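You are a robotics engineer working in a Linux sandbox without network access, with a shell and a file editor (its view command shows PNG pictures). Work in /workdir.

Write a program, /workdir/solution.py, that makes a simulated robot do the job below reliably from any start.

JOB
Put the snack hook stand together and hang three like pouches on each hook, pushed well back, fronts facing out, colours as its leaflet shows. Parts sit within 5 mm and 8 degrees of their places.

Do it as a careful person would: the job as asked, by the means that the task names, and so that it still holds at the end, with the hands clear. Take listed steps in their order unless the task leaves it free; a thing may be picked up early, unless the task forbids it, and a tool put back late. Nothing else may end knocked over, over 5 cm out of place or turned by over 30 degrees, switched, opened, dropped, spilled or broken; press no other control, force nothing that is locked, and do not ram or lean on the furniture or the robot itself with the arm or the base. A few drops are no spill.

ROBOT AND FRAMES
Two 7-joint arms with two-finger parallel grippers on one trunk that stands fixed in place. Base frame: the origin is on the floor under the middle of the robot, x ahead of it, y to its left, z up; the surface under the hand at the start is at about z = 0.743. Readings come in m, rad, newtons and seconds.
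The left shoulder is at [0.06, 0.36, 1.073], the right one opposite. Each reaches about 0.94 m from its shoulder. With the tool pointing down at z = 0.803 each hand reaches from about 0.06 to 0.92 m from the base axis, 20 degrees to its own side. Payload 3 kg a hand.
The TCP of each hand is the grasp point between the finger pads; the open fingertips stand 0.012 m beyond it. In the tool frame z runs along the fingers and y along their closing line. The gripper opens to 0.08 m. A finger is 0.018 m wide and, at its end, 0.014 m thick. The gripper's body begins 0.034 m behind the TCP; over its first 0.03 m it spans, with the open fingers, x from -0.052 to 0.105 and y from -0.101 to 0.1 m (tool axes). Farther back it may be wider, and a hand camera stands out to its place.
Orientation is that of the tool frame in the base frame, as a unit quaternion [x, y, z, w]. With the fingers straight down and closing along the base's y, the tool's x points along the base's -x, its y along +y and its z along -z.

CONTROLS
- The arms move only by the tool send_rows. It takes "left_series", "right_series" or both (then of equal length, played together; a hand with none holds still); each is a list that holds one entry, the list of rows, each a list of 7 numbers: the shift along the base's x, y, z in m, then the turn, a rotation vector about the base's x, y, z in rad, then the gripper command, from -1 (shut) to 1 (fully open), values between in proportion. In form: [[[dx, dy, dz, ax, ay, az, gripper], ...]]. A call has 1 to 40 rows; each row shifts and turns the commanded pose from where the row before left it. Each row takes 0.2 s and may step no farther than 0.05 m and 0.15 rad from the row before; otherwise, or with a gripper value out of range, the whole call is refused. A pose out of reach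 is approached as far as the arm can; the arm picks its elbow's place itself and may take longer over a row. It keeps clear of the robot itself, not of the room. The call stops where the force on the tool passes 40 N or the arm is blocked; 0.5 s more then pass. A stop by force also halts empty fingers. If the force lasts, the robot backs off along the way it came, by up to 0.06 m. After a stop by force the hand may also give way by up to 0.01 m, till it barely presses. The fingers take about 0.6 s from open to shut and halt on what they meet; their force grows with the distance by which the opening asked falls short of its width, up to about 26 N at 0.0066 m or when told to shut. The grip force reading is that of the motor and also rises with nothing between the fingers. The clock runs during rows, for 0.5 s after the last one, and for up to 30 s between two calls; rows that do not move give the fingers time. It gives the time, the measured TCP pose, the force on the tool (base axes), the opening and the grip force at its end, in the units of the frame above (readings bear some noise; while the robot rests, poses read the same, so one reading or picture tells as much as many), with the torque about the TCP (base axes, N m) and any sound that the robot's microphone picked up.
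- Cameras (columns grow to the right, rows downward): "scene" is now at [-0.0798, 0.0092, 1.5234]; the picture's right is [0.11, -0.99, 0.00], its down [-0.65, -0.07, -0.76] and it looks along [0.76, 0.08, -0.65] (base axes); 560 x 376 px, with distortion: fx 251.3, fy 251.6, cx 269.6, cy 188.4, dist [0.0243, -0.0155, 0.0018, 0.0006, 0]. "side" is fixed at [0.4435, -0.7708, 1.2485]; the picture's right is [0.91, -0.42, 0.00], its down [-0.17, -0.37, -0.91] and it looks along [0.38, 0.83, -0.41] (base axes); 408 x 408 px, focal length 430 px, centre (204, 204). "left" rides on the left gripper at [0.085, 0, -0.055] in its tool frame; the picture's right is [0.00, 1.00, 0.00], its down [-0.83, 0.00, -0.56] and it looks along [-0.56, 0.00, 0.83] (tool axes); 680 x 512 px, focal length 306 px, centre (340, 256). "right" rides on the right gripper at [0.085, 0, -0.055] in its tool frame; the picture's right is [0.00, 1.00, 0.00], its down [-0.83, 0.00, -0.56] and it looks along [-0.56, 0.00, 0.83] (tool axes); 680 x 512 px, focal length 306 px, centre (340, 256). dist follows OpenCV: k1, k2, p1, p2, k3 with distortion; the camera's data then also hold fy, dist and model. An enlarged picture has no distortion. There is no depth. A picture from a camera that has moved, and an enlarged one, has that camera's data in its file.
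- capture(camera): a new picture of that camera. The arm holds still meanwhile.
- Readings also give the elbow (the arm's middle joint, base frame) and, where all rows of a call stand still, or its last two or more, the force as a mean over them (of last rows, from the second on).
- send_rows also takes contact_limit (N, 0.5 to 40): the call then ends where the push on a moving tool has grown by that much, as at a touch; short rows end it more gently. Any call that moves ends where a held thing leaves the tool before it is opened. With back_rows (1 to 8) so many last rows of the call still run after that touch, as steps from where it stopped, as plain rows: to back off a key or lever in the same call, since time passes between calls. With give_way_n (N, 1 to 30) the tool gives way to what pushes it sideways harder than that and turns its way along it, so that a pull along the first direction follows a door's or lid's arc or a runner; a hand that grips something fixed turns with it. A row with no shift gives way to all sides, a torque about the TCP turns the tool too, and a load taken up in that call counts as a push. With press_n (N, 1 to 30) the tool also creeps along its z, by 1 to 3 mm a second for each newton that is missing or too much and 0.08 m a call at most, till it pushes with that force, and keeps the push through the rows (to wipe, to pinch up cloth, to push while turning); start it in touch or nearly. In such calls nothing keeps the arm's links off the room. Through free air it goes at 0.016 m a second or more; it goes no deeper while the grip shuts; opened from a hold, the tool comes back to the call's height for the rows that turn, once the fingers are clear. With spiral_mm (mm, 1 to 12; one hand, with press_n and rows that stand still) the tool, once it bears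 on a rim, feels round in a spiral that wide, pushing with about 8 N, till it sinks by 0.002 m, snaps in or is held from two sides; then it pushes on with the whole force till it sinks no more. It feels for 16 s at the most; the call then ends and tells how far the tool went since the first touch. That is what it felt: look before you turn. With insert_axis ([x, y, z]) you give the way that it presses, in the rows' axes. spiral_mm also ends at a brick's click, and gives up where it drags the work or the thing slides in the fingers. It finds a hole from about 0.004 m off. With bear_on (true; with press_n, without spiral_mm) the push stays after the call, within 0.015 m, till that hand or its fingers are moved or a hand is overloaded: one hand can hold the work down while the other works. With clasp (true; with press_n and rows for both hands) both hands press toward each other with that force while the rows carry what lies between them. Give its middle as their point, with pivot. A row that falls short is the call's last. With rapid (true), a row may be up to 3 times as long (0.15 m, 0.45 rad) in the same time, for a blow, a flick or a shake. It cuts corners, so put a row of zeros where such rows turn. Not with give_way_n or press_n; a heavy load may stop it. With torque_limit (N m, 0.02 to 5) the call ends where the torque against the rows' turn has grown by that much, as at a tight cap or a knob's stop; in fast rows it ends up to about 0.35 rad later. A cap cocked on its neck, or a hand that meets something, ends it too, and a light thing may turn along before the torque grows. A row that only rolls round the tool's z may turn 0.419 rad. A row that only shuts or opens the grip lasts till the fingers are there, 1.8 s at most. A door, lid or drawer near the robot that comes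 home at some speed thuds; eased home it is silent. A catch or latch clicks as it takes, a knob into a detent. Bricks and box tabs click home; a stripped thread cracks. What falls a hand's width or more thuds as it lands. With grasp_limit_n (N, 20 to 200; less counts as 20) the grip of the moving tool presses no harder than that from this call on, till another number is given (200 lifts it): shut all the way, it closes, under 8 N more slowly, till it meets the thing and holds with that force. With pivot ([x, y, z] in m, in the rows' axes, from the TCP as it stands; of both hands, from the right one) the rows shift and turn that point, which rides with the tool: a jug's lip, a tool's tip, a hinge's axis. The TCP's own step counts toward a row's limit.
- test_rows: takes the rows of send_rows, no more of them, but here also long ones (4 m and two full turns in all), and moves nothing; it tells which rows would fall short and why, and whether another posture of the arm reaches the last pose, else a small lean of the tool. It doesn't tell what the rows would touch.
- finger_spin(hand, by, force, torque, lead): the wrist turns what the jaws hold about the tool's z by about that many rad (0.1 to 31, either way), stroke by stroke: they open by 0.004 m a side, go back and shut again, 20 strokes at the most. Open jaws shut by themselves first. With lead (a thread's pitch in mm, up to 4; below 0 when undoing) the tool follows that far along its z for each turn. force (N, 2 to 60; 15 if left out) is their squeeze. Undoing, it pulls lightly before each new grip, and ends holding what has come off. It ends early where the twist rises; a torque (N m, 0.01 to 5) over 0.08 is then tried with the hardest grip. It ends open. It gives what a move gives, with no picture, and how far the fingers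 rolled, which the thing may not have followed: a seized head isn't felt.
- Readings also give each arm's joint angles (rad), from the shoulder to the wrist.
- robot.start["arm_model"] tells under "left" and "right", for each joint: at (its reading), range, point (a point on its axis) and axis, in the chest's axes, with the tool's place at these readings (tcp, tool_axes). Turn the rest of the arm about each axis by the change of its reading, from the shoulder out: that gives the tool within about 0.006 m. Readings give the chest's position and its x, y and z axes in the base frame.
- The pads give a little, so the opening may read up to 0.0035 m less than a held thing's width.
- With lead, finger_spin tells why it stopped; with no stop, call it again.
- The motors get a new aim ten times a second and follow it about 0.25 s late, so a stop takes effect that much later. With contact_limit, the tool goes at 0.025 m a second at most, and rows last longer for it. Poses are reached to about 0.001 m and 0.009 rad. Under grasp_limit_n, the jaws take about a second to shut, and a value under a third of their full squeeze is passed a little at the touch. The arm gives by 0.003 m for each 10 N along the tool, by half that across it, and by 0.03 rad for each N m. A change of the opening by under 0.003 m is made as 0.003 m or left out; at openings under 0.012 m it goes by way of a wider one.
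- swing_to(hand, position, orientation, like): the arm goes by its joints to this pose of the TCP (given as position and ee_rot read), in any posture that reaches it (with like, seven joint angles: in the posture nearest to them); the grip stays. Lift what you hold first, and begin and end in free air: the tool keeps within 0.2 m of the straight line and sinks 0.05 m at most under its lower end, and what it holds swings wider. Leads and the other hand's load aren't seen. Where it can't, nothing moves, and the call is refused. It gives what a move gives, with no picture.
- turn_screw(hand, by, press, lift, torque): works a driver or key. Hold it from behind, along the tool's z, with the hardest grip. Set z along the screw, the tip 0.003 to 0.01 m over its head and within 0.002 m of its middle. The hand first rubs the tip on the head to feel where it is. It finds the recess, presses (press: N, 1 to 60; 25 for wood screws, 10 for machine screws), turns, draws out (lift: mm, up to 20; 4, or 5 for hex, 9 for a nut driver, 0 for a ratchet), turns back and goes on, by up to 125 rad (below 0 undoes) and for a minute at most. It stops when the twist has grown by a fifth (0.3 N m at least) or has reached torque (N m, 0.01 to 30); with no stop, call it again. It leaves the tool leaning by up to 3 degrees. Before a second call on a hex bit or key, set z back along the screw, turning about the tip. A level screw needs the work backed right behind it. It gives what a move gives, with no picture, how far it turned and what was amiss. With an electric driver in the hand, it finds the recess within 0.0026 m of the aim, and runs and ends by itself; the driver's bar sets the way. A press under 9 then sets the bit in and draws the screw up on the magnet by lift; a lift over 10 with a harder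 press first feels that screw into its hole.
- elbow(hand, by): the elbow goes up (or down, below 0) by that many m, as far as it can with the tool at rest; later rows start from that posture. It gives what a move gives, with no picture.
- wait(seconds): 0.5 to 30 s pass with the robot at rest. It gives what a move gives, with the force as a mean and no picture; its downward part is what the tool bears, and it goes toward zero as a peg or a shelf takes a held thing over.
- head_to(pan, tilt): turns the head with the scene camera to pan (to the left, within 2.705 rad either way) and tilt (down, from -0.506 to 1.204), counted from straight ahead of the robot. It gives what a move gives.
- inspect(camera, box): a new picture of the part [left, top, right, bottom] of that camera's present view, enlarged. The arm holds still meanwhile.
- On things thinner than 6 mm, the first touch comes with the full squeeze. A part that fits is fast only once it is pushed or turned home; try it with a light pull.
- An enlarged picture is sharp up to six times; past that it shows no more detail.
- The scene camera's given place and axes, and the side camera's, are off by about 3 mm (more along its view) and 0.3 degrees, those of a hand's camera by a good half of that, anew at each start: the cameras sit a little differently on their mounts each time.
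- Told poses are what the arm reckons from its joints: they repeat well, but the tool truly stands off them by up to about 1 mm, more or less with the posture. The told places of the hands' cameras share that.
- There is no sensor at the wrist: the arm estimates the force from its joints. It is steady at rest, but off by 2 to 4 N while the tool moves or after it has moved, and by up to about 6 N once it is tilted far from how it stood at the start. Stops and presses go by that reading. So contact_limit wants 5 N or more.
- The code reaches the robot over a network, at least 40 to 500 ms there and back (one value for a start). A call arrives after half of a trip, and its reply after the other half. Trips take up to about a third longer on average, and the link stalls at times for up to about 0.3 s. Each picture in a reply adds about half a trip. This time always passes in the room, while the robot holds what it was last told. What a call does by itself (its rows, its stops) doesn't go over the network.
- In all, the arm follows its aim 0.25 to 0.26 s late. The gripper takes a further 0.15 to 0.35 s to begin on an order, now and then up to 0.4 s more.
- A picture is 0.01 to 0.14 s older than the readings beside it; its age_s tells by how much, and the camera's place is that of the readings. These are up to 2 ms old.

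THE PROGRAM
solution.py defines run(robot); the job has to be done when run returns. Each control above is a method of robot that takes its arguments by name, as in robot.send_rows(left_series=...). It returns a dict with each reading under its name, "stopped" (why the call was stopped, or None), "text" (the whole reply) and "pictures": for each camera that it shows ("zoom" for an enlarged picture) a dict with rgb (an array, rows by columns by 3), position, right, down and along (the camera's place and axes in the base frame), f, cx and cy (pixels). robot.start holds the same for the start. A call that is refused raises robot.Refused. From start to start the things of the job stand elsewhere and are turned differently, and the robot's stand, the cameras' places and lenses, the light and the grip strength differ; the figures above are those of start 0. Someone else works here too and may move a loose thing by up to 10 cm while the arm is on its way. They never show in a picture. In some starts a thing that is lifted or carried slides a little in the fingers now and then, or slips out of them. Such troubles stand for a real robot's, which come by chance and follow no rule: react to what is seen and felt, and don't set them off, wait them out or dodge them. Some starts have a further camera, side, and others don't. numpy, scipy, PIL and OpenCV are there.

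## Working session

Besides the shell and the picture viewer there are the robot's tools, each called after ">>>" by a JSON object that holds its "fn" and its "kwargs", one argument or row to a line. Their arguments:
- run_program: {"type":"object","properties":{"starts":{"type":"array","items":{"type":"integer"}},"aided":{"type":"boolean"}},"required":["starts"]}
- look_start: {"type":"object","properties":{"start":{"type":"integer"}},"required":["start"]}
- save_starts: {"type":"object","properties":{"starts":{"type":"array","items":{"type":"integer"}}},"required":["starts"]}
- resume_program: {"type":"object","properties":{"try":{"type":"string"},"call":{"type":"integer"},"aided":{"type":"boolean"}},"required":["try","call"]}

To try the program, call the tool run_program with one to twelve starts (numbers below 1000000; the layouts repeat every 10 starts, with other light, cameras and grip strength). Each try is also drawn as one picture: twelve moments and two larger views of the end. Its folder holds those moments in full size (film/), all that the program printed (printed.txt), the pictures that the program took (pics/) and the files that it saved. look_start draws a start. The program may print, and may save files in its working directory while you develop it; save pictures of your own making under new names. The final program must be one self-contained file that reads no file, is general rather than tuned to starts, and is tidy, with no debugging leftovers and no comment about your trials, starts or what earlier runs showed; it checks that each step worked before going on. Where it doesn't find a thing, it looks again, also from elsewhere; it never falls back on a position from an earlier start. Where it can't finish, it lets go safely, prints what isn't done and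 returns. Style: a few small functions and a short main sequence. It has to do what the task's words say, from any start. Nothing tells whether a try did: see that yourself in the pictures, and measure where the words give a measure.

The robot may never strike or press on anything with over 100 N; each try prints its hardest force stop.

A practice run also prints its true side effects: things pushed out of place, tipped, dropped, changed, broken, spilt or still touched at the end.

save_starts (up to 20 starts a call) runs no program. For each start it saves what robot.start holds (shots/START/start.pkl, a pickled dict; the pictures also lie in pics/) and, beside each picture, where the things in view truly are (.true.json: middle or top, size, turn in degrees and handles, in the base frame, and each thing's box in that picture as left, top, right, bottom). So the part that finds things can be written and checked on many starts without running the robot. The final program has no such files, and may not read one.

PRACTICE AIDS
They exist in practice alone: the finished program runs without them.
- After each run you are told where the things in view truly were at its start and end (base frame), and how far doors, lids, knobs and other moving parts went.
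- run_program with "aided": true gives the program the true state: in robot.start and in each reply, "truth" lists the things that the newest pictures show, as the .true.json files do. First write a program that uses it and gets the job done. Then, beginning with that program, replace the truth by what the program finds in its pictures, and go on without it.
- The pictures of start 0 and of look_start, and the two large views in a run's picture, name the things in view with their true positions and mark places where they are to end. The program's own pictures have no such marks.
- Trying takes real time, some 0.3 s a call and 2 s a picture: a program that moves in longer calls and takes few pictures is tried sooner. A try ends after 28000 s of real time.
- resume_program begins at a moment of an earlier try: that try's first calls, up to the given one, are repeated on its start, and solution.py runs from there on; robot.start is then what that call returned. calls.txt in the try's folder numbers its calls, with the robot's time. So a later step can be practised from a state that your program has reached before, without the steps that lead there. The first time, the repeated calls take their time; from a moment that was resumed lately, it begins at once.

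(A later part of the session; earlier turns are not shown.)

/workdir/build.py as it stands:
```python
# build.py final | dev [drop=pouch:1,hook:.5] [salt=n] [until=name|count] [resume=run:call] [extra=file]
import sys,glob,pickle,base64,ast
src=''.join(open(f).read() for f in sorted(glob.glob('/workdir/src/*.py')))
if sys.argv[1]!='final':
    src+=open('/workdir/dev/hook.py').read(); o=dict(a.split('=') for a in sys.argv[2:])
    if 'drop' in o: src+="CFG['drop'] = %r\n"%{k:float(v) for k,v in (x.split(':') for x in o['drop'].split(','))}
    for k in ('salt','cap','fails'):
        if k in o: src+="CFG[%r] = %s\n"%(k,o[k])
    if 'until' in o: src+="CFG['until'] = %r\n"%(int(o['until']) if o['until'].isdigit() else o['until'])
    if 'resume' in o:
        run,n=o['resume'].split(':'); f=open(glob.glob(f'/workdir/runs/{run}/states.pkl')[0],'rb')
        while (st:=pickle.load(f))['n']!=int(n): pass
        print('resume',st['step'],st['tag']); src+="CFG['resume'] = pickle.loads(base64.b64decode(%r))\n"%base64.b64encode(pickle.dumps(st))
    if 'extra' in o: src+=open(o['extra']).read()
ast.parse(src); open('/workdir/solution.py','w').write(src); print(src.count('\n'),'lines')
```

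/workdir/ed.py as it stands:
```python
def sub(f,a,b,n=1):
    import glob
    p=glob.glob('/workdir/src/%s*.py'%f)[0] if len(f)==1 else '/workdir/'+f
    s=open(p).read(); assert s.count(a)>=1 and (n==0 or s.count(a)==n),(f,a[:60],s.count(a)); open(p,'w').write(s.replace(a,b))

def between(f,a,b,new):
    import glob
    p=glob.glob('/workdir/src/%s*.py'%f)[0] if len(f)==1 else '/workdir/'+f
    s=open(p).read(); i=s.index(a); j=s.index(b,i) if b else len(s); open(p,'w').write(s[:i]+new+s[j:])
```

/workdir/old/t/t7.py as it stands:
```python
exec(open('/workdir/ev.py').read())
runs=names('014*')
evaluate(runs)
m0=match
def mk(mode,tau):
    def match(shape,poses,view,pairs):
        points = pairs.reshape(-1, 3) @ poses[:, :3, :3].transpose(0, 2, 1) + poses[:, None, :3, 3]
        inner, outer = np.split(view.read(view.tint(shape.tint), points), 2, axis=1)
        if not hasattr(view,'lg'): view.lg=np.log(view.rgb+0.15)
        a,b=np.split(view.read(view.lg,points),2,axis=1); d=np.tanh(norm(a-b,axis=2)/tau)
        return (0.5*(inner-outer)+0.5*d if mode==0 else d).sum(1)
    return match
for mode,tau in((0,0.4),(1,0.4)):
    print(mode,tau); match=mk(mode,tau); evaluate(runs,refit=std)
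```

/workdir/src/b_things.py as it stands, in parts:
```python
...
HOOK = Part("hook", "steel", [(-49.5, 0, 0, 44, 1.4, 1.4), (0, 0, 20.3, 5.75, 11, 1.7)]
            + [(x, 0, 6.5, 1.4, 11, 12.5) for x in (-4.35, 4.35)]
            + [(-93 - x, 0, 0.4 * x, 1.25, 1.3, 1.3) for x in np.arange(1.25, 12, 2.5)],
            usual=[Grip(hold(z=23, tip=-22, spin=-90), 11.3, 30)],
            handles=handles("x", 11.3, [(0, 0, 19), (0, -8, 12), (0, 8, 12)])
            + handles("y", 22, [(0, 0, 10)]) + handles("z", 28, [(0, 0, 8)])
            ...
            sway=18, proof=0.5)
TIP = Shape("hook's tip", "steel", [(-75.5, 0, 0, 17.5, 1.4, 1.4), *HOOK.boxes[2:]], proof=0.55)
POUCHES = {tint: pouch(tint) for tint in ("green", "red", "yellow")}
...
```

```bash
cd /workdir && cat src/e_bench.py
```

```text
# ---------------------------------------------------------------- both hands among the things

HEADROOM = 285
PEEK = at(-35, 0, 80)
READY, ANYHOW = ["ready"], ["ready", "standing", "on one side", "on the other"]
SKEWS = [at(yaw=yaw, roll=roll) for yaw, roll in product((0, -22, 22), repeat=2) if yaw or roll]


class Bench:
    """The table, the things known to be on it, and the two hands."""

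    def __init__(self, robot):
        self.left, self.right = self.hands = Hand(robot, "left"), Hand(robot, "right")
        self.table, self.top, self.base = 743, None, Thing(BASE, at())
        self.things, self.setbacks = [], 0

    def other(self, hand):
        return self.left if hand is self.right else self.right

    def hand_for(self, thing):
        return self.right if thing.shape.hole else self.left

    def known(self, but=None):
        return [thing for thing in self.things if thing.sure and thing is not but]

    def clear(self, bodies, gap, but=None):
        obstacles = [Thing(TABLE, at(z=self.table)), *self.known(but)]
        return not any(body.meets(obstacle, gap) for body in bodies for obstacle in obstacles)

    def door(self, hand, pose, opening=None, but=None):
        """From where the hand can go straight up: that pose, or one drawn out from under the hooks."""
        for door in (at(x=-back) @ pose for back in range(0, 240, 20)):
            if not self.clear(hand.bodies([door], opening), 0, but):
                return None
            if self.clear(hand.bodies([at(z=z) @ door for z in range(25, 250, 25)], opening), 3, but):
                return door
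        return None

    def raised(self, hand, pose, height):
        pose = at(z=max(0, self.table + height - spot(pose)[2])) @ pose
        while hand.slack(pose) < 4:
            pose[:2, 3] += 0.01 * (hand.shoulder - spot(pose))[:2]
        return pose

    def route(self, hand, goal, lowest=HEADROOM):
        """The corners of a clear way to the goal: out, up, across, down and in."""
        doors = [end if (door := self.door(hand, end)) is None else door for end in (hand.pose, goal)]
        for height in range(0 if hand.load else lowest, 500, 30):
            across = [self.raised(hand, door, height) for door in doors]
            if self.clear(hand.bodies(hand.path(across, 25)[1:-1]), 12):
                return [doors[0], *across, doors[1], goal]
        raise Trouble(f"the {hand.side} hand has no clear way")

    def stand_aside(self, hand):
        hand.follow(self.route(hand, hold(520, 520 * hand.sign, self.table + 360)))
        if hand.twisted and not hand.load:
            hand.untwist()

    def travel(self, hand, goal, lowest=HEADROOM):
        if not near(goal, hand.pose, 5, 3):
            if hand.twisted and not hand.load:
                self.stand_aside(hand)
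            other, route = self.other(hand), self.route(hand, goal, lowest)
            passing = product(hand.bodies(hand.path([hand.pose, *route])), other.bodies([other.pose]))
            if any(mine.meets(its, 20) for mine, its in passing):
                self.stand_aside(other)
            hand.follow(route)

    def both(self, point=None, radius=0, screens=()):
        return [hand.look(point, radius, [self.other(hand).screen(), *screens]) for hand in self.hands]

    def look_round(self, point, radius, lean=10):
        """Views of the point from both sides and from above."""
        hand, views = self.left if point[1] > 50 else self.right, []
        aim = np.clip(point, (590, -600, self.table), (950, 700, self.table + 150))
        if norm(spot(self.other(hand).pose)[:2] - point[:2]) < 400:
            self.stand_aside(self.other(hand))
        for heading, slant in ((35, lean), (0, -18), (-35, lean)):
            self.travel(hand, self.raised(hand, lookout(aim, heading, 430, slant), 0), 260)
            hand.grip(80)
            views.append(hand.look(point, radius, self.known()))
        return views

    def sightings(self, thing, guesses, views):
        """The fits of a missing thing that put it to rest on something, and not in another's place."""
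        def possible(other):
            alike = [it.middle() - other.middle() for it in self.known() if it.shape is thing.shape]
            return (other.middle()[2] > self.table - 3 and other.within(self.top, -90)
                    and not self.clear([other], 8) and all(norm(offset) > 14 for offset in alike))

        return [(pose, score) for pose, score in ranked(thing.shape, guesses, views, loose(thing.shape, 4))
                if possible(Thing(thing.shape, pose))]

    def examine(self, thing):
        """Learns from close views exactly how the thing lies."""
        shape, thing.sure, score = thing.shape, False, 0
        views = self.look_round(thing.middle(), shape.boxes[0, 3:].max() + 45)
        guesses = [thing.pose, *fallen_poses(shape, views, np.r_[thing.middle()[:2], self.table], 80)]
        for _ in range(3):
            for thing.pose, score in self.sightings(thing, guesses, views)[:1]:
                guesses = flips(shape, thing.pose)
        if shape.hole:
            thing.pose = right_way_round(thing.pose, views)
        if shape is UPRIGHT:
            thing.pose = face_down(thing.pose)
        thing.sure = score > shape.proof
        return thing.sure

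    def track_down(self, thing, hints):
        """Looks for a missing thing: where it was last, then where it came from, then all over."""
        shape, last, home = thing.shape, thing.middle()[:2], spot(thing.home)[:2]
        hints, examined = [thing.pose, thing.home, *hints], []
        for where, lean in ((0.8 * last + 0.2 * home, 10), (0.2 * last + 0.8 * home, 0), (last, -5),
                            ((700, -350), 0), ((700, 50), 10), ((700, 450), 0)):
            ground = np.r_[where, self.table]
            views = self.look_round(ground, 400, lean)
            likely = self.sightings(thing, hints + fallen_poses(shape, views, ground, 280), views)[:3]
            guesses = [flip for pose, _ in likely for flip in flips(shape, pose)]
            for thing.pose, score in self.sightings(thing, guesses, views):
                if score > 0.8 * shape.proof and all(norm(thing.middle() - it) > 30 for it in examined):
                    examined.append(thing.middle())
                    if self.examine(thing):
                        return
        thing.pose = hints[0]
        raise Trouble(f"the {shape.name} was not found")

    def suits(self, hand, tool, grip, but=None, gap=3):
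        """Whether the hand can come to that pose, and shut and open there."""
        return (hand.reaches(tool)
                and all(self.clear(hand.bodies([tool], width), gap, but) for width in (grip.opening, grip.width + 9))
                and self.door(hand, at(z=35) @ tool, grip.opening, but) is not None)

    def usual_grip(self, thing, pose):
        """The usual grip that would take the thing at that pose, if there is one."""
        hand = self.hand_for(thing)
        for grip in thing.shape.usual if tilt_of(pose) < 12 else []:
            if (self.suits(hand, level(pose) @ grip.pose, grip, thing)
                    and self.clear(hand.bodies([level(pose) @ PEEK @ grip.pose], grip.opening), 3, thing)):
                return grip
        return None

    def places(self, thing, attitude):
        """Free places where the thing can rest that way, the handiest first."""
        turn = thing.shape.attitudes[attitude]
        settled = at(*-carry(turn, thing.shape.pivot)[:2], -thing.shape.lowest(turn)) @ turn
        spots = [at(x, y, self.table) for x, y in product(range(580, 790, 40), range(-450, 601, 75))]
        spots.sort(key=lambda it: norm(spot(it) - thing.middle()) - 3 * min(it[0, 3], 660))
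        gap, places = 15 if attitude in READY else 35, []
        for middle, support, margin in [(it, self.top, 30) for it in spots] + [(self.base.pose @ at(-45, 0, 8), self.base, 0)]:
            for yaw in sorted(range(-150, 181, 30), key=abs):
                place = middle @ at(yaw=yaw) @ settled
                there = Thing(thing.shape, at(z=gap + 1) @ place)
                if (there.within(support, margin) and self.clear([there], gap, thing)
                        and (attitude not in READY or self.usual_grip(thing, place))):
                    places.append(place)
        return places

    def holds(self, thing, attitudes, skews, gap):
        """The ways to take the thing by a handle so as to rest it in one of these attitudes, the steepest
        first. Fingers that come a little askew square it up as they shut."""
        options, rng = [], np.random.default_rng(self.setbacks)
        for (rank, grip), attitude in product(enumerate(thing.shape.handles), attitudes):
            after = tilt_of(thing.shape.attitudes[attitude] @ grip.pose)
            for pose, skew in product(thing.twins(), skews) if after > 115 else ():
                tool = pose @ grip.pose @ skew
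                merit = (min(tilt_of(tool), after + 10) + 10 * tool[2, 0] + 200 * np.trace(skew)
                         - rank / 7 + 8 * self.setbacks * rng.random())
                options += [(merit, tool, grip, attitude)] * int(tilt_of(tool) > 115)
        for (_, tool, grip, attitude), hand in product(sorted(options, key=lambda it: -it[0]), self.hands):
            lift = next((z for z in (4, 9, 14) if self.suits(hand, at(z=z) @ tool, grip, gap=gap)), None)
            if lift and self.door(hand, at(z=lift) @ tool @ at(z=-35), grip.opening) is not None:
                pose = tool @ inv(grip.pose)
                yield hand, pose, grip._replace(pose=inv(pose) @ at(z=lift) @ tool), attitude

    def first_shift(self, thing, holds, places, wanted):
        """The first hand, pose, grip and wanted place with which the arm can make the whole move."""
        for hand, pose, grip, attitude in holds:
            hand_shape = gripper(round(grip.opening))
            fitting = (place for place in places(attitude) if hand_shape.lowest(place @ grip.pose) > self.table + 3
                       and not near(place, pose, 20, 15)
                       and self.suits(hand, place @ grip.pose, grip, thing) and wanted(place))
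            for place in islice(fitting, 2):
                start, end = pose @ grip.pose, place @ grip.pose
                if hand.can_follow([self.raised(hand, start, HEADROOM), start, self.raised(hand, end, 200), end]):
                    return hand, pose, grip, place
        return None

    def plan_shift(self, thing):
        """A shift that stands the thing up, or else lays it where that can be done."""
        def standing_up():
            return self.first_shift(thing, self.holds(thing, READY, sways, 3), places, np.any)

        def leads_on(place):
            if id(place) not in verdicts:
                thing.pose, before = place, thing.pose
                verdicts[id(place)] = self.usual_grip(thing, place) or standing_up()
                thing.pose = before
            return verdicts[id(place)]

        for hand in self.hands:
            self.stand_aside(hand)
        places, sways, verdicts = cache(partial(self.places, thing)), thing.shape.sways, {}
        plan = (standing_up()
                or self.first_shift(thing, self.holds(thing, ANYHOW, sways + SKEWS, 3), places, leads_on)
                or self.first_shift(thing, self.holds(thing, ANYHOW, sways + SKEWS, -4), places, np.any))
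        if not plan:
            raise Trouble(f"the {thing.shape.name} lies where it cannot be gripped")
        return plan

    def put_down(self, hand, place):
        thing = hand.load
        self.travel(hand, at(z=35) @ place @ hand.grasp)
        if hand.feel(place @ hand.grasp, 35):
            hand.rise(1)
        hand.release(16, 35)
        thing.pose = place

    def shift(self, thing):
        hand, pose, grip, place = self.plan_shift(thing)
        tool = pose @ grip.pose
        hand.grip(grip.opening)
        self.travel(hand, tool @ at(z=-35))
        hand.trim(tool @ at(z=-35))
        thing.pose, thing.sure = pose, False
        if hand.move(tool, 2, contact_limit=7) or hand.move(at(z=-10) @ tool, 1.2, contact_limit=5):
            hand.rise(1.5)
        hand.take(thing, grip)
        hand.rise(35, 8)
        self.put_down(hand, place)
        if not self.examine(thing):
            raise Trouble(f"the {thing.shape.name} did not stay where it was put")

    def make_ready(self, thing):
        """Gets the thing to stand where a usual grip can take it, and returns that grip."""
        for _ in range(4):
            for pose in thing.twins():
                if grip := self.usual_grip(thing, pose):
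                    thing.pose = pose
                    return grip
            self.shift(thing)
        raise Trouble(f"the {thing.shape.name} would not stand up")

    def pick(self, hand, thing, grip):
        shape = HEADERS[thing.shape.tint] if thing.shape.hole else thing.shape
        hand.grip(grip.opening)
        self.travel(hand, self.raised(hand, level(thing.pose) @ PEEK @ grip.pose, 0))
        thing.sure = False
        view = hand.look(screens=self.known())
        pose = level(refit(shape, thing.pose, [view], (2.5, 2.5, 0.5, 0, 0, 2)))
        hand.trim(at(z=30) @ pose @ grip.pose)
        hand.trim(pose @ grip.pose, 8)
        thing.pose = hand.pose @ inv(thing.shape.usual[0].pose)
        hand.take(thing, grip)
        hand.rise(55, 12)

    def fetch(self, thing, goal, watch):
        """Brings the thing to the goal in its usual grip, with the other hand watching from that pose."""
        hand = self.hand_for(thing)
        if not hand.load:
            grip = self.make_ready(thing)
            self.travel(self.other(hand), watch)
            self.pick(hand, thing, grip)
        self.travel(hand, goal @ hand.grasp)
        self.travel(self.other(hand), watch)
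```

```bash
cd /workdir && cat src/f_job.py
```

```text
# ---------------------------------------------------------------- the job

BAR_PLACE = at(50, 0, 184)
HOOK_SAG = at(-2, 0, -1, pitch=-5)
POUCH_DEPTHS = (17, 39, 61)
NUDGES = ((0, 0), (0, 0), (1.5, 0), (0, -2), (-1.5, 0), (0, 2))
VIEWPOINTS = ((0, 0), (-60, -120), (40, 100))
TRIES = 4


def hanging(hook, depth):
    """The pose of a pouch that hangs that far out on the hook."""
    return at(*carry(hook.pose, (-depth, 0, -4.6)), yaw_of(hook.pose))


def tip_watch(hook):
    return lookout(carry(hook.pose, (-105, 0, 5)), yaw_of(hook.pose) - 30, 330, 36)


class Job(Bench):
    def __init__(self, robot):
        super().__init__(robot)
        self.colours = None

    def stock(self, shape):
        return [thing for thing in self.things if thing.shape is shape]

    def overlook(self, hand, ahead=0, outward=0):
        self.travel(hand, lookout((770 + ahead, 50 + hand.sign * (280 + outward), self.table), 0, 500, 0))

    def survey(self, height_doubt=0):
        """Finds the base, and with it all that is mounted on it."""
        for viewpoint in VIEWPOINTS:
            for hand in self.hands:
                self.overlook(hand, *viewpoint)
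            views = self.both()
            for guess in search(BASE, views, self.table, (-200, 350), step=12):
                pose = refit(BASE, guess, views, (6, 4, height_doubt, 0, 0, 1))
                for thing in self.things:
                    if thing.mounted:
                        thing.pose = pose @ inv(self.base.pose) @ thing.pose
                self.base.pose = pose
                return
        raise Trouble("the base was not found")

    def get_bearings(self):
        """Calibrates the cameras, finds the base, feels its height and finds the table's edges."""
        for hand in (self.right, self.left):
            self.overlook(hand)
            hand.calibrate()
        self.survey(8)
        touches = [self.base.pose @ tiptoe(-40, 50, 8, lean) for lean in range(0, 26, 5)]
        touch = max(touches, key=lambda pose: min(hand.slack(pose), 10))
        hand.grip(10)
        self.travel(hand, at(z=25) @ touch)
        felt, before = hand.feel(at(z=-9) @ touch, 20), self.base.pose
        self.table = spot(hand.pose)[2] - 8 - 12
        hand.rise(40)
        hand.grip(80)
        self.survey()
        if not (felt and near(before, self.base.pose, 25, 10)):
            raise Trouble("the base was not felt")
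        guesses = [at(x, spot(self.base.pose)[1], self.table) for x in range(400, 601, 50)]
        self.top = Thing(TOP, ranked(TOP, guesses, self.both(), (20, 50, 0, 0, 0, 4))[0][0])

    def read_leaflet(self):
        votes = Counter()
        for y in (-150, -350, 50):
            self.travel(self.right, lookout((1000, y, self.table + 90), 0, 480, 20))
            votes += leaflet_votes(self.right.look())
            for colours, count in votes.most_common(1):
                if count >= max(2, 0.7 * sum(votes.values())):
                    self.colours = colours
                    return
        raise Trouble("the leaflet could not be read")

    def find_parts(self, rack, shape=None, slots=()):
        """A thing that stands on the left, and the parts in its slots."""
        for viewpoint in VIEWPOINTS:
            self.overlook(self.left, *viewpoint)
            for pose in search(rack, [self.left.look()], self.table, (0, 750)):
                view = self.left.look(carry(pose, (0, 0, 40)), 110, [Thing(rack, pose)])
                fits = [fit(shape, pose @ slot, [view], (1.5, 2, 0, 0, 0, 1)) for slot in slots]
                if not slots or any(score > shape.proof + 0.1 for _, score in fits):
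                    return [Thing(rack, pose), *(Thing(shape, pose @ slot) for slot in slots)]
        raise Trouble(f"the {rack.name} was not found")

    def find_pouches(self):
        """The carton and its pouches, row by row from the front left."""
        for ahead, aside in VIEWPOINTS:
            self.travel(self.right, lookout((770 + ahead, -260 + aside, self.table + 100), 20, 380, 0))
            views = [self.right.look()]
            pouches = [Thing(shape, pose) for shape in POUCHES.values()
                       for pose in search(shape, views, self.table + 104, (-600, 0), 3)[:3]]
            if len(pouches) == 9:
                yaw = np.median([yaw_of(thing.pose) for thing in pouches])
                carton = at(*np.mean([spot(thing.pose) for thing in pouches], axis=0), yaw)
                pouches.sort(key=lambda thing: carry(inv(carton), spot(thing.pose)) @ (6, -1, 0))
                return [Thing(CARTON, carton), Thing(BANNER, carton),
                        *(Thing(thing.shape, at(*spot(thing.pose), yaw)) for thing in pouches)]
        raise Trouble("not all pouches were found")

    def take_stock(self):
        self.things = [self.base, *self.find_pouches(), *self.find_parts(BAR),
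                       *self.find_parts(HOLDER, UPRIGHT, [at(0, y, 12) for y in (-30, 30)]),
                       *self.find_parts(REST, HOOK, [at(0, y, 27, pitch=-2) for y in (50, 0, -50)])]

    def too_far(self, base):
        """By how much a base at that pose has to come nearer for the hands to work on it."""
        work = ((self.left, at(50, SOCKETS[0], 8), UPRIGHT), (self.left, BAR_PLACE, BAR),
                (self.left, BAR_PLACE @ at(0, SEATS[2], 8), HOOK), (self.right, at(-32, SEATS[0], 182), POUCHES["red"]))
        return next(way for way in range(0, 600, 5) if all(
            hand.slack(at(-way) @ base @ place @ shape.usual[0].pose) > 10 for hand, place, shape in work))

    def clasp(self, hand, way):
        """The hand's pose against the side of the base that stays free all along that way, if any."""
        for tip, x, skew in product((0, 8, 16), (32, -58), (0, -6, -12, 8)):
            tool = (at(x, 165 * hand.sign, 2, skew * hand.sign, roll=tip * hand.sign)
                    @ hold(-47, 0, 12, spin=90 * hand.sign))
            poses = [at(z=3) @ pose @ tool for pose in way]
            if (all(map(hand.reaches, poses)) and self.clear(hand.bodies(poses, 80), 2, self.base)
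                    and self.clear(hand.bodies(poses[:1], 80), 2)):
                return [way[0] @ tool]
        return []

    def slide_base(self):
        """Slides the base nearer and toward the middle between both hands, if there is room for that."""
        base = self.base.pose
        for most, share in product((200, 60, 30), (1, 0.7, 0.4, 0)):
            aside, turn = share * (80 - spot(base)[1]), -share * yaw_of(base)
            nearer = min(most, self.too_far(at(y=aside) @ base @ at(yaw=turn)) + 10)
            way = [at(-part * nearer, part * aside) @ base @ at(yaw=part * turn) for part in np.linspace(0, 1, 7)]
            tools = [tool for hand in self.hands for tool in self.clasp(hand, way)]
            if len(tools) == 2 and self.clear([Thing(BASE, at(z=7) @ pose) for pose in way[1:]], 6, self.base):
                break
        else:
            return False
        for hand, tool in zip(self.hands, tools):
            self.travel(hand, at(z=60) @ tool)
        refit(BASE, base, self.both(), (2, 2, 0, 0, 0, 1))
        for hand, tool in zip(self.hands, tools):
            hand.feel(tool, 30)
            hand.rise(2)
        self.left.slide_with(self.right, spot(base), spot(way[-1] - base), turn)
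        self.survey()
        return True

    def stroke(self):
        """A hand and its pose behind the base's rear edge, or failing that, in front of a socket."""
        base = self.base.pose
        for lean, hand in product(range(-5, 46), self.hands):
            push = tiptoe(89, 0, 0, lean, spin=180)
            if hand.slack(base @ push) > 5:
                return hand, push, 36 if lean > 0 else 80, True
        hand = self.left if yaw_of(base) < 14 else self.right
        for lean in range(11):
            push = hold(27, 135 * hand.sign, 34, lean=lean, spin=-90)
            if hand.slack(base @ push) > 6:
                return hand, push, 45, False
        raise Trouble("the base is out of reach")

    def rake_base(self):
        """Draws the base a little nearer with one hand."""
        base, (hand, push, length, on_table) = self.base, self.stroke()
        self.travel(hand, at(z=70) @ base.pose @ push, 0)
        base.pose = refit(BASE, base.pose, [hand.look()], (4, 4, 0, 0, 0, 2))
        hand.feel(at(z=2 if on_table else 6) @ base.pose @ push)
        length = min(length, self.too_far(base.pose) + 15)
        turn = (spot(base.pose)[1] - 60) / 10 - yaw_of(base.pose)
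        goal = base.pose @ at(-length, yaw=np.clip(turn, -length / 12, length / 12) * on_table)
        hand.move(at(z=1) @ goal @ inv(base.pose) @ hand.pose, 6)
        hand.move(goal @ at(6, 0, 40) @ push, 12)
        hand.rise(50)
        guess = goal @ at(5) if on_table else base.pose @ at(-12, yaw=8 * hand.sign)
        base.pose = refit(BASE, guess, [hand.look()], (8, 5, 0, 0, 0, 4))

    def draw_base_near(self):
        for moves in range(16):
            if not self.too_far(self.base.pose):
                return self.survey() if moves else None
            if not self.slide_base():
                self.rake_base()
        raise Trouble("the base would not come near")

    def account_for(self, thing, *hints):
        if not thing.sure and not any(hand.load for hand in self.hands):
            self.track_down(thing, hints)

    def seat(self, thing, place, support, gap, focus, radius, doubt):
        """Lowers the held part from that gap into its place on the support."""
        hand, focus = self.left, carry(place, focus)

        def look(guess, doubt):
            views = self.both(focus, radius, [Thing(thing.shape, guess)])
            if not any([register(view, support.shape, support.pose, spot(guess)) for view in views]):
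                raise Trouble(f"the {support.shape.name} is not where it was")
            for view in views:
                view.screens[-1] = support
            return refit(thing.shape, guess, views, doubt)

        hand.move(at(z=gap) @ place @ hand.grasp, 20)
        for nudge in NUDGES:
            hand.grasp = inv(look(thing.pose, doubt)) @ hand.pose
            hand.trim(place @ at(*nudge, gap - 5) @ hand.grasp)
            hand.move(place @ at(*nudge, -6) @ hand.grasp, 3, contact_limit=7)
            if spot(thing.pose - place)[2] < 7:
                hand.release(14, 50)
                thing.pose, thing.sure = look(place, (2, 2, 2, 1, 3, 1)), True
                return
            hand.move(at(z=gap) @ place @ hand.grasp, 10)
        raise Trouble(f"the {thing.shape.name} would not go home")

    def mount(self, thing, place, watch, support, gap, *seating):
        def seated():
            middle = at(*thing.shape.pivot)
            return thing.sure and any(near(pose @ middle, place @ middle, 9, 8) for pose in thing.twins())

        self.account_for(thing, place)
        if not seated():
            self.fetch(thing, place @ at(-50, 0, gap), watch)
            self.seat(thing, place, support, gap, *seating)
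        if not seated():
            thing.sure = False
            raise Trouble(f"the {thing.shape.name} does not sit right")
        thing.pose, thing.mounted = place, True

    def mount_upright(self, index):
        place = self.base.pose @ at(50, SOCKETS[index], 8)
        watch = lookout(carry(place, (0, 0, 40)), 55, 420, 16)
        self.mount(self.stock(UPRIGHT)[index], place, watch,
                   Thing(BASE_EDGES, self.base.pose), 55, (0, 0, 50), 80, (3, 2, 3, 0.3, 1.5, 0))

    def rake_bar(self, bar):
        """Draws the cross bar nearer with the foot of the upright that is still to be mounted."""
        hand, rake, (x, y, _) = self.left, self.stock(UPRIGHT)[1], bar.middle()
        ground, foot = at(x, y, self.table, (yaw_of(bar.pose) + 90) % 180 - 90), at(45, 0, 10, pitch=-30)
        self.account_for(rake)
        self.fetch(rake, ground @ at(z=50) @ foot, self.right.pose)
        bar.sure = False
        for step in (at(), at(865 - x), at(880 - x, 0, 50)):
            hand.move(ground @ step @ foot @ hand.grasp, 5, contact_limit=8)

    def bring_bar_near(self):
        bar, = self.stock(BAR)
        if bar.sure and not self.left.load:
            self.examine(bar)
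        self.account_for(bar)
        if norm(bar.middle() - self.left.shoulder) > 948 - 10 * self.setbacks:
            self.rake_bar(bar)
        else:
            self.make_ready(bar)

    def mount_bar(self):
        place = self.base.pose @ BAR_PLACE
        watch = lookout(spot(place), 50, 420, 35)
        self.mount(*self.stock(BAR), place, watch,
                   Thing(POSTS, self.base.pose), 36, (0, -40, 30), 150, (2, 3, 3, 1.5, 0, 0.5))

    def mount_hook(self, index):
        (bar,), hook = self.stock(BAR), self.stock(HOOK)[index]
        place = bar.pose @ at(0, SEATS[index], 8)
        watch = lookout(carry(place, (0, 0, 12)), yaw_of(place) + 30, 340, 33)
        self.mount(hook, place, watch, bar, 38, (-30, 0, 25), 75, (1.5, 3, 3, 2, 1, 0))
        hook.pose = place @ HOOK_SAG

    def thread(self, pouch, hook):
        """Brings the held pouch round to the hook's tip and slips its hole over it."""
        hand, base, rod = self.right, self.base.pose, hook.pose

        def onto(*point):
            return at(*carry(rod, point), yaw_of(base)) @ hand.grasp

        def look():
            return self.both(carry(rod, (-110, -10, 0)), 55, [Thing(pouch.shape, pouch.pose)])

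        hand.move(onto(-145, -18, 10), 30)
        try:
            views = look()
            rod = refit(TIP, rod, views, (3, 0, 0, 0, 2, 1.5))
            views[0].screens.pop()
            held = refit(HEADERS[pouch.shape.tint], pouch.pose, views[:1], (0, 7, 7, 8, 0, 0))
            hand.grasp = inv(level(held)) @ hand.pose
            hand.trim(onto(-120, 0, 7.5))
            for point in ((-105, 0, 5.5), (-93, 0, 2.5), (-80, 0, 1.5)):
                if hand.move(onto(*point), 4, contact_limit=8):
                    raise Trouble("the pouch caught on the hook")
            refit(TIP, rod, look(), (2, 0, 0, 0, 1, 1))
        except Trouble:
            hand.move(onto(-145, 0, 6) if hand.load else at(z=30) @ hand.pose, 8)
            raise
        hand.move(onto(-80, 0, -2), 3)
        hand.release(8, 30)

    def push_back(self, pouch, hook, depth):
        """Pushes the pouch along the hook, with a finger on either side of the rod."""
        hand, place = self.left, hanging(hook, depth)

        def along(x, z):
            return at(*carry(hook.pose, (x, 0, z)), yaw_of(place)) @ hold(lean=20)

        self.travel(self.right, lookout(spot(place), yaw_of(place) + 55, 450, 15))
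        hand.grip(24)
        self.travel(hand, along(-135, 12), 0)
        hand.trim(along(-120, 8))
        pouch.sure = False
        hand.move(along(-depth - 13.6, 8), 5, contact_limit=8)
        hand.move(along(-depth - 65, 35), 15)
        self.travel(hand, tip_watch(hook), 0)
        views = self.both(carry(place, pouch.shape.pivot), 85, self.known())
        pouch.pose = refit(pouch.shape, place, views, (2.5, 2, 1.5, 2, 2, 3))
        if not near(pouch.pose, place, 11, 20):
            raise Trouble("the pouch did not slide back")
        pouch.sure = pouch.mounted = True

    def hang_pouch(self, pouch):
        hook = self.stock(HOOK)[self.colours.index(pouch.shape.tint)]
        row = sum(other.mounted for other in self.stock(pouch.shape))
        on_hook = [hanging(hook, depth) for depth in range(POUCH_DEPTHS[row], 105, 12)]
        self.account_for(pouch, *on_hook)
        if not (pouch.sure and any(near(pouch.pose, pose, 12, 45) for pose in on_hook)):
            self.fetch(pouch, self.base.pose @ at(-95, -215, 215), tip_watch(hook))
            self.thread(pouch, hook)
        self.push_back(pouch, hook, POUCH_DEPTHS[row])

    def last_look(self):
        middle = carry(self.base.pose, (0, 0, 150))
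        self.travel(self.left, lookout(middle, yaw_of(self.base.pose), 330, 25))
        for shape in POUCHES.values():
            front = min(self.stock(shape), key=lambda pouch: spot(pouch.pose)[0])
            refit(shape, front.pose, [self.left.look(middle, 120, self.known(front))], (3, 2, 2, 2, 2, 3))

    def free_fingers(self):
        """Opens the fingers that have shut on nothing or on the wrong thing, and draws them up."""
        for hand in self.hands:
            if hand.last_grip and not hand.load:
                hand.release(10, 35)

    def regroup(self):
        self.free_fingers()
        if self.things:
            self.survey()

    def let_go(self):
        """Sets what a hand still holds on a free spot."""
        self.free_fingers()
        for hand, attitude in product(self.hands, ANYHOW):
            for place in self.places(hand.load, attitude) if hand.load else ():
                tool = place @ hand.grasp
                if hand.load and tilt_of(tool) > 115 and self.suits(hand, at(z=5) @ tool, hand.last_grip):
                    self.put_down(hand, place)

    def clear_hands(self):
        self.let_go()
        for hand in self.hands:
            self.stand_aside(hand)

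    def building_steps(self):
        yield "finding the base", self.get_bearings
        yield "reading the leaflet", self.read_leaflet
        yield "finding the parts", self.take_stock
        yield "drawing the base within reach", self.draw_base_near
        yield "the right upright", partial(self.mount_upright, 0)
        yield "bringing the cross bar within reach", self.bring_bar_near
        yield "the left upright", partial(self.mount_upright, 1)
        yield "the cross bar", self.mount_bar
        for index, name in ((2, "right"), (1, "middle"), (0, "left")):
            yield f"the {name} hook", partial(self.mount_hook, index)

    def left_over(self):
        return [thing for thing in self.things if isinstance(thing.shape, Part) and not thing.mounted]

    def attempt(self, name, step):
        for self.setbacks in range(TRIES):
            try:
                if self.setbacks:
                    self.regroup()
                step()
                return True
            except (Trouble, self.left.robot.Refused) as trouble:
                print(f"Trouble with {name}: {trouble}")
        return False


def run(robot):
    job = Job(robot)
    done = all(job.attempt(name, step) for name, step in job.building_steps())
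    for _ in range(3 if done else 0):
        for pouch in job.left_over():
            if not job.attempt("a " + pouch.shape.name, partial(job.hang_pouch, pouch)):
                job.attempt("letting go", job.let_go)
    done = done and not job.left_over() and job.attempt("the last look", job.last_look)
    job.attempt("clearing the hands", job.clear_hands)
    missing = ", ".join(thing.shape.name for thing in job.left_over()) or "the stand"
    print("Done." if done else "Not done: " + missing)
```

```bash
cd /workdir && cat t7.py && python t7.py steel '037*' 2>&1 | tail -25 && python - <<'E'
from ed import *
sub('b','*HOOK.boxes[2:]]','*HOOK.boxes[4:]]')
E
python build.py dev && python t7.py steel '037*' 2>&1 | tail -25
```

```text
# replay routine fits
exec(open('/workdir/dev/tools.py').read())
from collections import defaultdict
cv2.setNumThreads(1)
S=defaultdict(list); tt=0;n=0
def err(sh,p,T):
    mid=at(z=100) if sh is UPRIGHT else at(-100) if sh is TIP else at()
    if not T: return np.full(6,np.nan)
    return min((six(inv(t[0]@mid)@p@mid) for t in T),key=lambda e:norm(e[:3]))
for run in sum((names(p) for p in sys.argv[2:]),[]):
    cnt=Counter()
    for r in records(run):
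        if r['kind']!='fit' or sys.argv[1] not in r['shape'][1]: continue
        sh=shape_of(r); key=(sh.name,r['who'][-1] if r['who'][-1]!='look' else r['who'][-2],tuple(r['doubt']))
        cnt[key]+=1
        if cnt[key]>3: continue
        V=views_of(r); t0=time.time(); p,s=fit(sh,r['guess'],V,r['doubt']); tt+=time.time()-t0; n+=1
        S[key].append((r['score'],s,err(sh,r['pose'],r['truths']),err(sh,p,r['truths']),run[-2:]+':%d'%r['id']))
print('time per fit',tt/n)
for k,L in S.items():
    print(k,len(L),'old',np.sort([l[0] for l in L])[[0,1,2,len(L)//2]],'new',np.sort([l[1] for l in L])[[0,1,2,len(L)//2]],min(L,key=lambda l:l[1])[4])
    for i in (2,3): E=np.array([l[i] for l in L]); print('    med',np.nanmedian(E,0),'p90',np.nanpercentile(abs(E-np.nanmedian(E,0)),90,axis=0))
time per fit 0.08631278264640581
('hook', 'find_parts', (1.5, 2, 0, 0, 0, 1)) 30 old [0.75 0.76 0.76 0.81] new [0.75 0.76 0.76 0.81] 94:16
    med [-0.65 -0.14  0.36 -0.03  0.   -0.01] p90 [1.75 1.19 0.74 0.38 0.   0.04]
    med [-0.65 -0.14  0.36 -0.03  0.   -0.01] p90 [1.75 1.19 0.74 0.38 0.   0.04]
('base', 'register', (2, 2, 1, 0, 0, 0.3)) 30 old [0.69 0.72 0.73 0.97] new [0.7  0.7  0.71 0.96] 93:33
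    med [-1.95 -0.   -0.   -0.14  0.    0.  ] p90 [2.1  2.15 1.24 0.6  0.   0.  ]
    med [-1.82  0.46  0.2  -0.07  0.    0.  ] p90 [2.19 1.67 1.07 0.58 0.   0.  ]
('hook', 'pick', (2.5, 2.5, 0.5, 0, 0, 2)) 30 old [0.77 0.79 0.8  0.87] new [0.77 0.79 0.8  0.87] 97:58
    med [ 0.27  0.67 -0.31  0.06  0.   -0.01] p90 [0.7  1.18 1.19 0.64 0.07 0.04]
    med [ 0.27  0.67 -0.31  0.06  0.   -0.01] p90 [0.7  1.18 1.19 0.64 0.07 0.04]
('hook', 'seat', (1.5, 3, 3, 2, 1, 0)) 29 old [0.77 0.77 0.78 0.85] new [0.77 0.77 0.78 0.85] 91:75
    med [-0.66  0.55  0.22 -0.15  0.38 -0.45] p90 [1.56 1.73 1.53 0.7  1.1  1.  ]
    med [-0.66  0.55  0.22 -0.15  0.38 -0.45] p90 [1.56 1.73 1.53 0.7  1.1  1.  ]
('hook', 'seat', (2, 2, 2, 1, 3, 1)) 29 old [0.73 0.75 0.75 0.81] new [0.73 0.75 0.75 0.81] 91:78
    med [-0.79  0.32  0.46 -0.12 -0.2   0.09] p90 [1.45 1.33 1.17 0.6  0.46 0.44]
    med [-0.79  0.32  0.46 -0.12 -0.2   0.09] p90 [1.45 1.33 1.17 0.6  0.46 0.44]
("hook's tip", 'thread', (3, 0, 0, 0, 2, 1.5)) 27 old [0.52 0.52 0.52 0.7 ] new [0.52 0.52 0.52 0.7 ] 97:80
    med [-1.24  0.79  0.13 -0.46  0.68  0.  ] p90 [4.08 4.02 5.51 3.15 5.44 0.3 ]
    med [-1.24  0.79  0.13 -0.46  0.68  0.  ] p90 [4.08 4.02 5.51 3.15 5.44 0.3 ]
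("hook's tip", 'thread', (2, 0, 0, 0, 1, 1)) 27 old [0.54 0.54 0.59 0.66] new [0.54 0.54 0.59 0.66] 99:97
    med [-1.53  0.71  0.53 -0.39  0.85 -0.  ] p90 [2.69 2.03 1.72 1.06 1.1  0.04]
    med [-1.53  0.71  0.53 -0.39  0.85 -0.  ] p90 [2.69 2.03 1.72 1.06 1.1  0.04]
1496 lines
time per fit 0.07637883294927011
('hook', 'find_parts', (1.5, 2, 0, 0, 0, 1)) 30 old [0.75 0.76 0.76 0.81] new [0.75 0.76 0.76 0.81] 94:16
    med [-0.65 -0.14  0.36 -0.03  0.   -0.01] p90 [1.75 1.19 0.74 0.38 0.   0.04]
    med [-0.65 -0.14  0.36 -0.03  0.   -0.01] p90 [1.75 1.19 0.74 0.38 0.   0.04]
('base', 'register', (2, 2, 1, 0, 0, 0.3)) 30 old [0.69 0.72 0.73 0.97] new [0.7  0.7  0.71 0.96] 93:33
    med [-1.95 -0.   -0.   -0.14  0.    0.  ] p90 [2.1  2.15 1.24 0.6  0.   0.  ]
    med [-1.82  0.46  0.2  -0.07  0.    0.  ] p90 [2.19 1.67 1.07 0.58 0.   0.  ]
('hook', 'pick', (2.5, 2.5, 0.5, 0, 0, 2)) 30 old [0.77 0.79 0.8  0.87] new [0.77 0.79 0.8  0.87] 97:58
    med [ 0.27  0.67 -0.31  0.06  0.   -0.01] p90 [0.7  1.18 1.19 0.64 0.07 0.04]
    med [ 0.27  0.67 -0.31  0.06  0.   -0.01] p90 [0.7  1.18 1.19 0.64 0.07 0.04]
('hook', 'seat', (1.5, 3, 3, 2, 1, 0)) 29 old [0.77 0.77 0.78 0.85] new [0.77 0.77 0.78 0.85] 91:75
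    med [-0.66  0.55  0.22 -0.15  0.38 -0.45] p90 [1.56 1.73 1.53 0.7  1.1  1.  ]
    med [-0.66  0.55  0.22 -0.15  0.38 -0.45] p90 [1.56 1.73 1.53 0.7  1.1  1.  ]
('hook', 'seat', (2, 2, 2, 1, 3, 1)) 29 old [0.73 0.75 0.75 0.81] new [0.73 0.75 0.75 0.81] 91:78
    med [-0.79  0.32  0.46 -0.12 -0.2   0.09] p90 [1.45 1.33 1.17 0.6  0.46 0.44]
    med [-0.79  0.32  0.46 -0.12 -0.2   0.09] p90 [1.45 1.33 1.17 0.6  0.46 0.44]
("hook's tip", 'thread', (3, 0, 0, 0, 2, 1.5)) 27 old [0.52 0.52 0.52 0.7 ] new [0.57 0.62 0.77 0.85] 94:87
    med [-1.24  0.79  0.13 -0.46  0.68  0.  ] p90 [4.08 4.02 5.51 3.15 5.44 0.3 ]
    med [-0.74  0.36 -0.07 -0.31  0.33  0.  ] p90 [3.21 3.82 5.49 3.95 5.48 0.31]
("hook's tip", 'thread', (2, 0, 0, 0, 1, 1)) 27 old [0.54 0.54 0.59 0.66] new [0.69 0.73 0.76 0.81] 99:97
    med [-1.53  0.71  0.53 -0.39  0.85 -0.  ] p90 [2.69 2.03 1.72 1.06 1.1  0.04]
    med [-1.03  0.97  0.27 -0.59  0.66 -0.  ] p90 [3.69 2.54 1.61 1.55 0.96 0.05]
```

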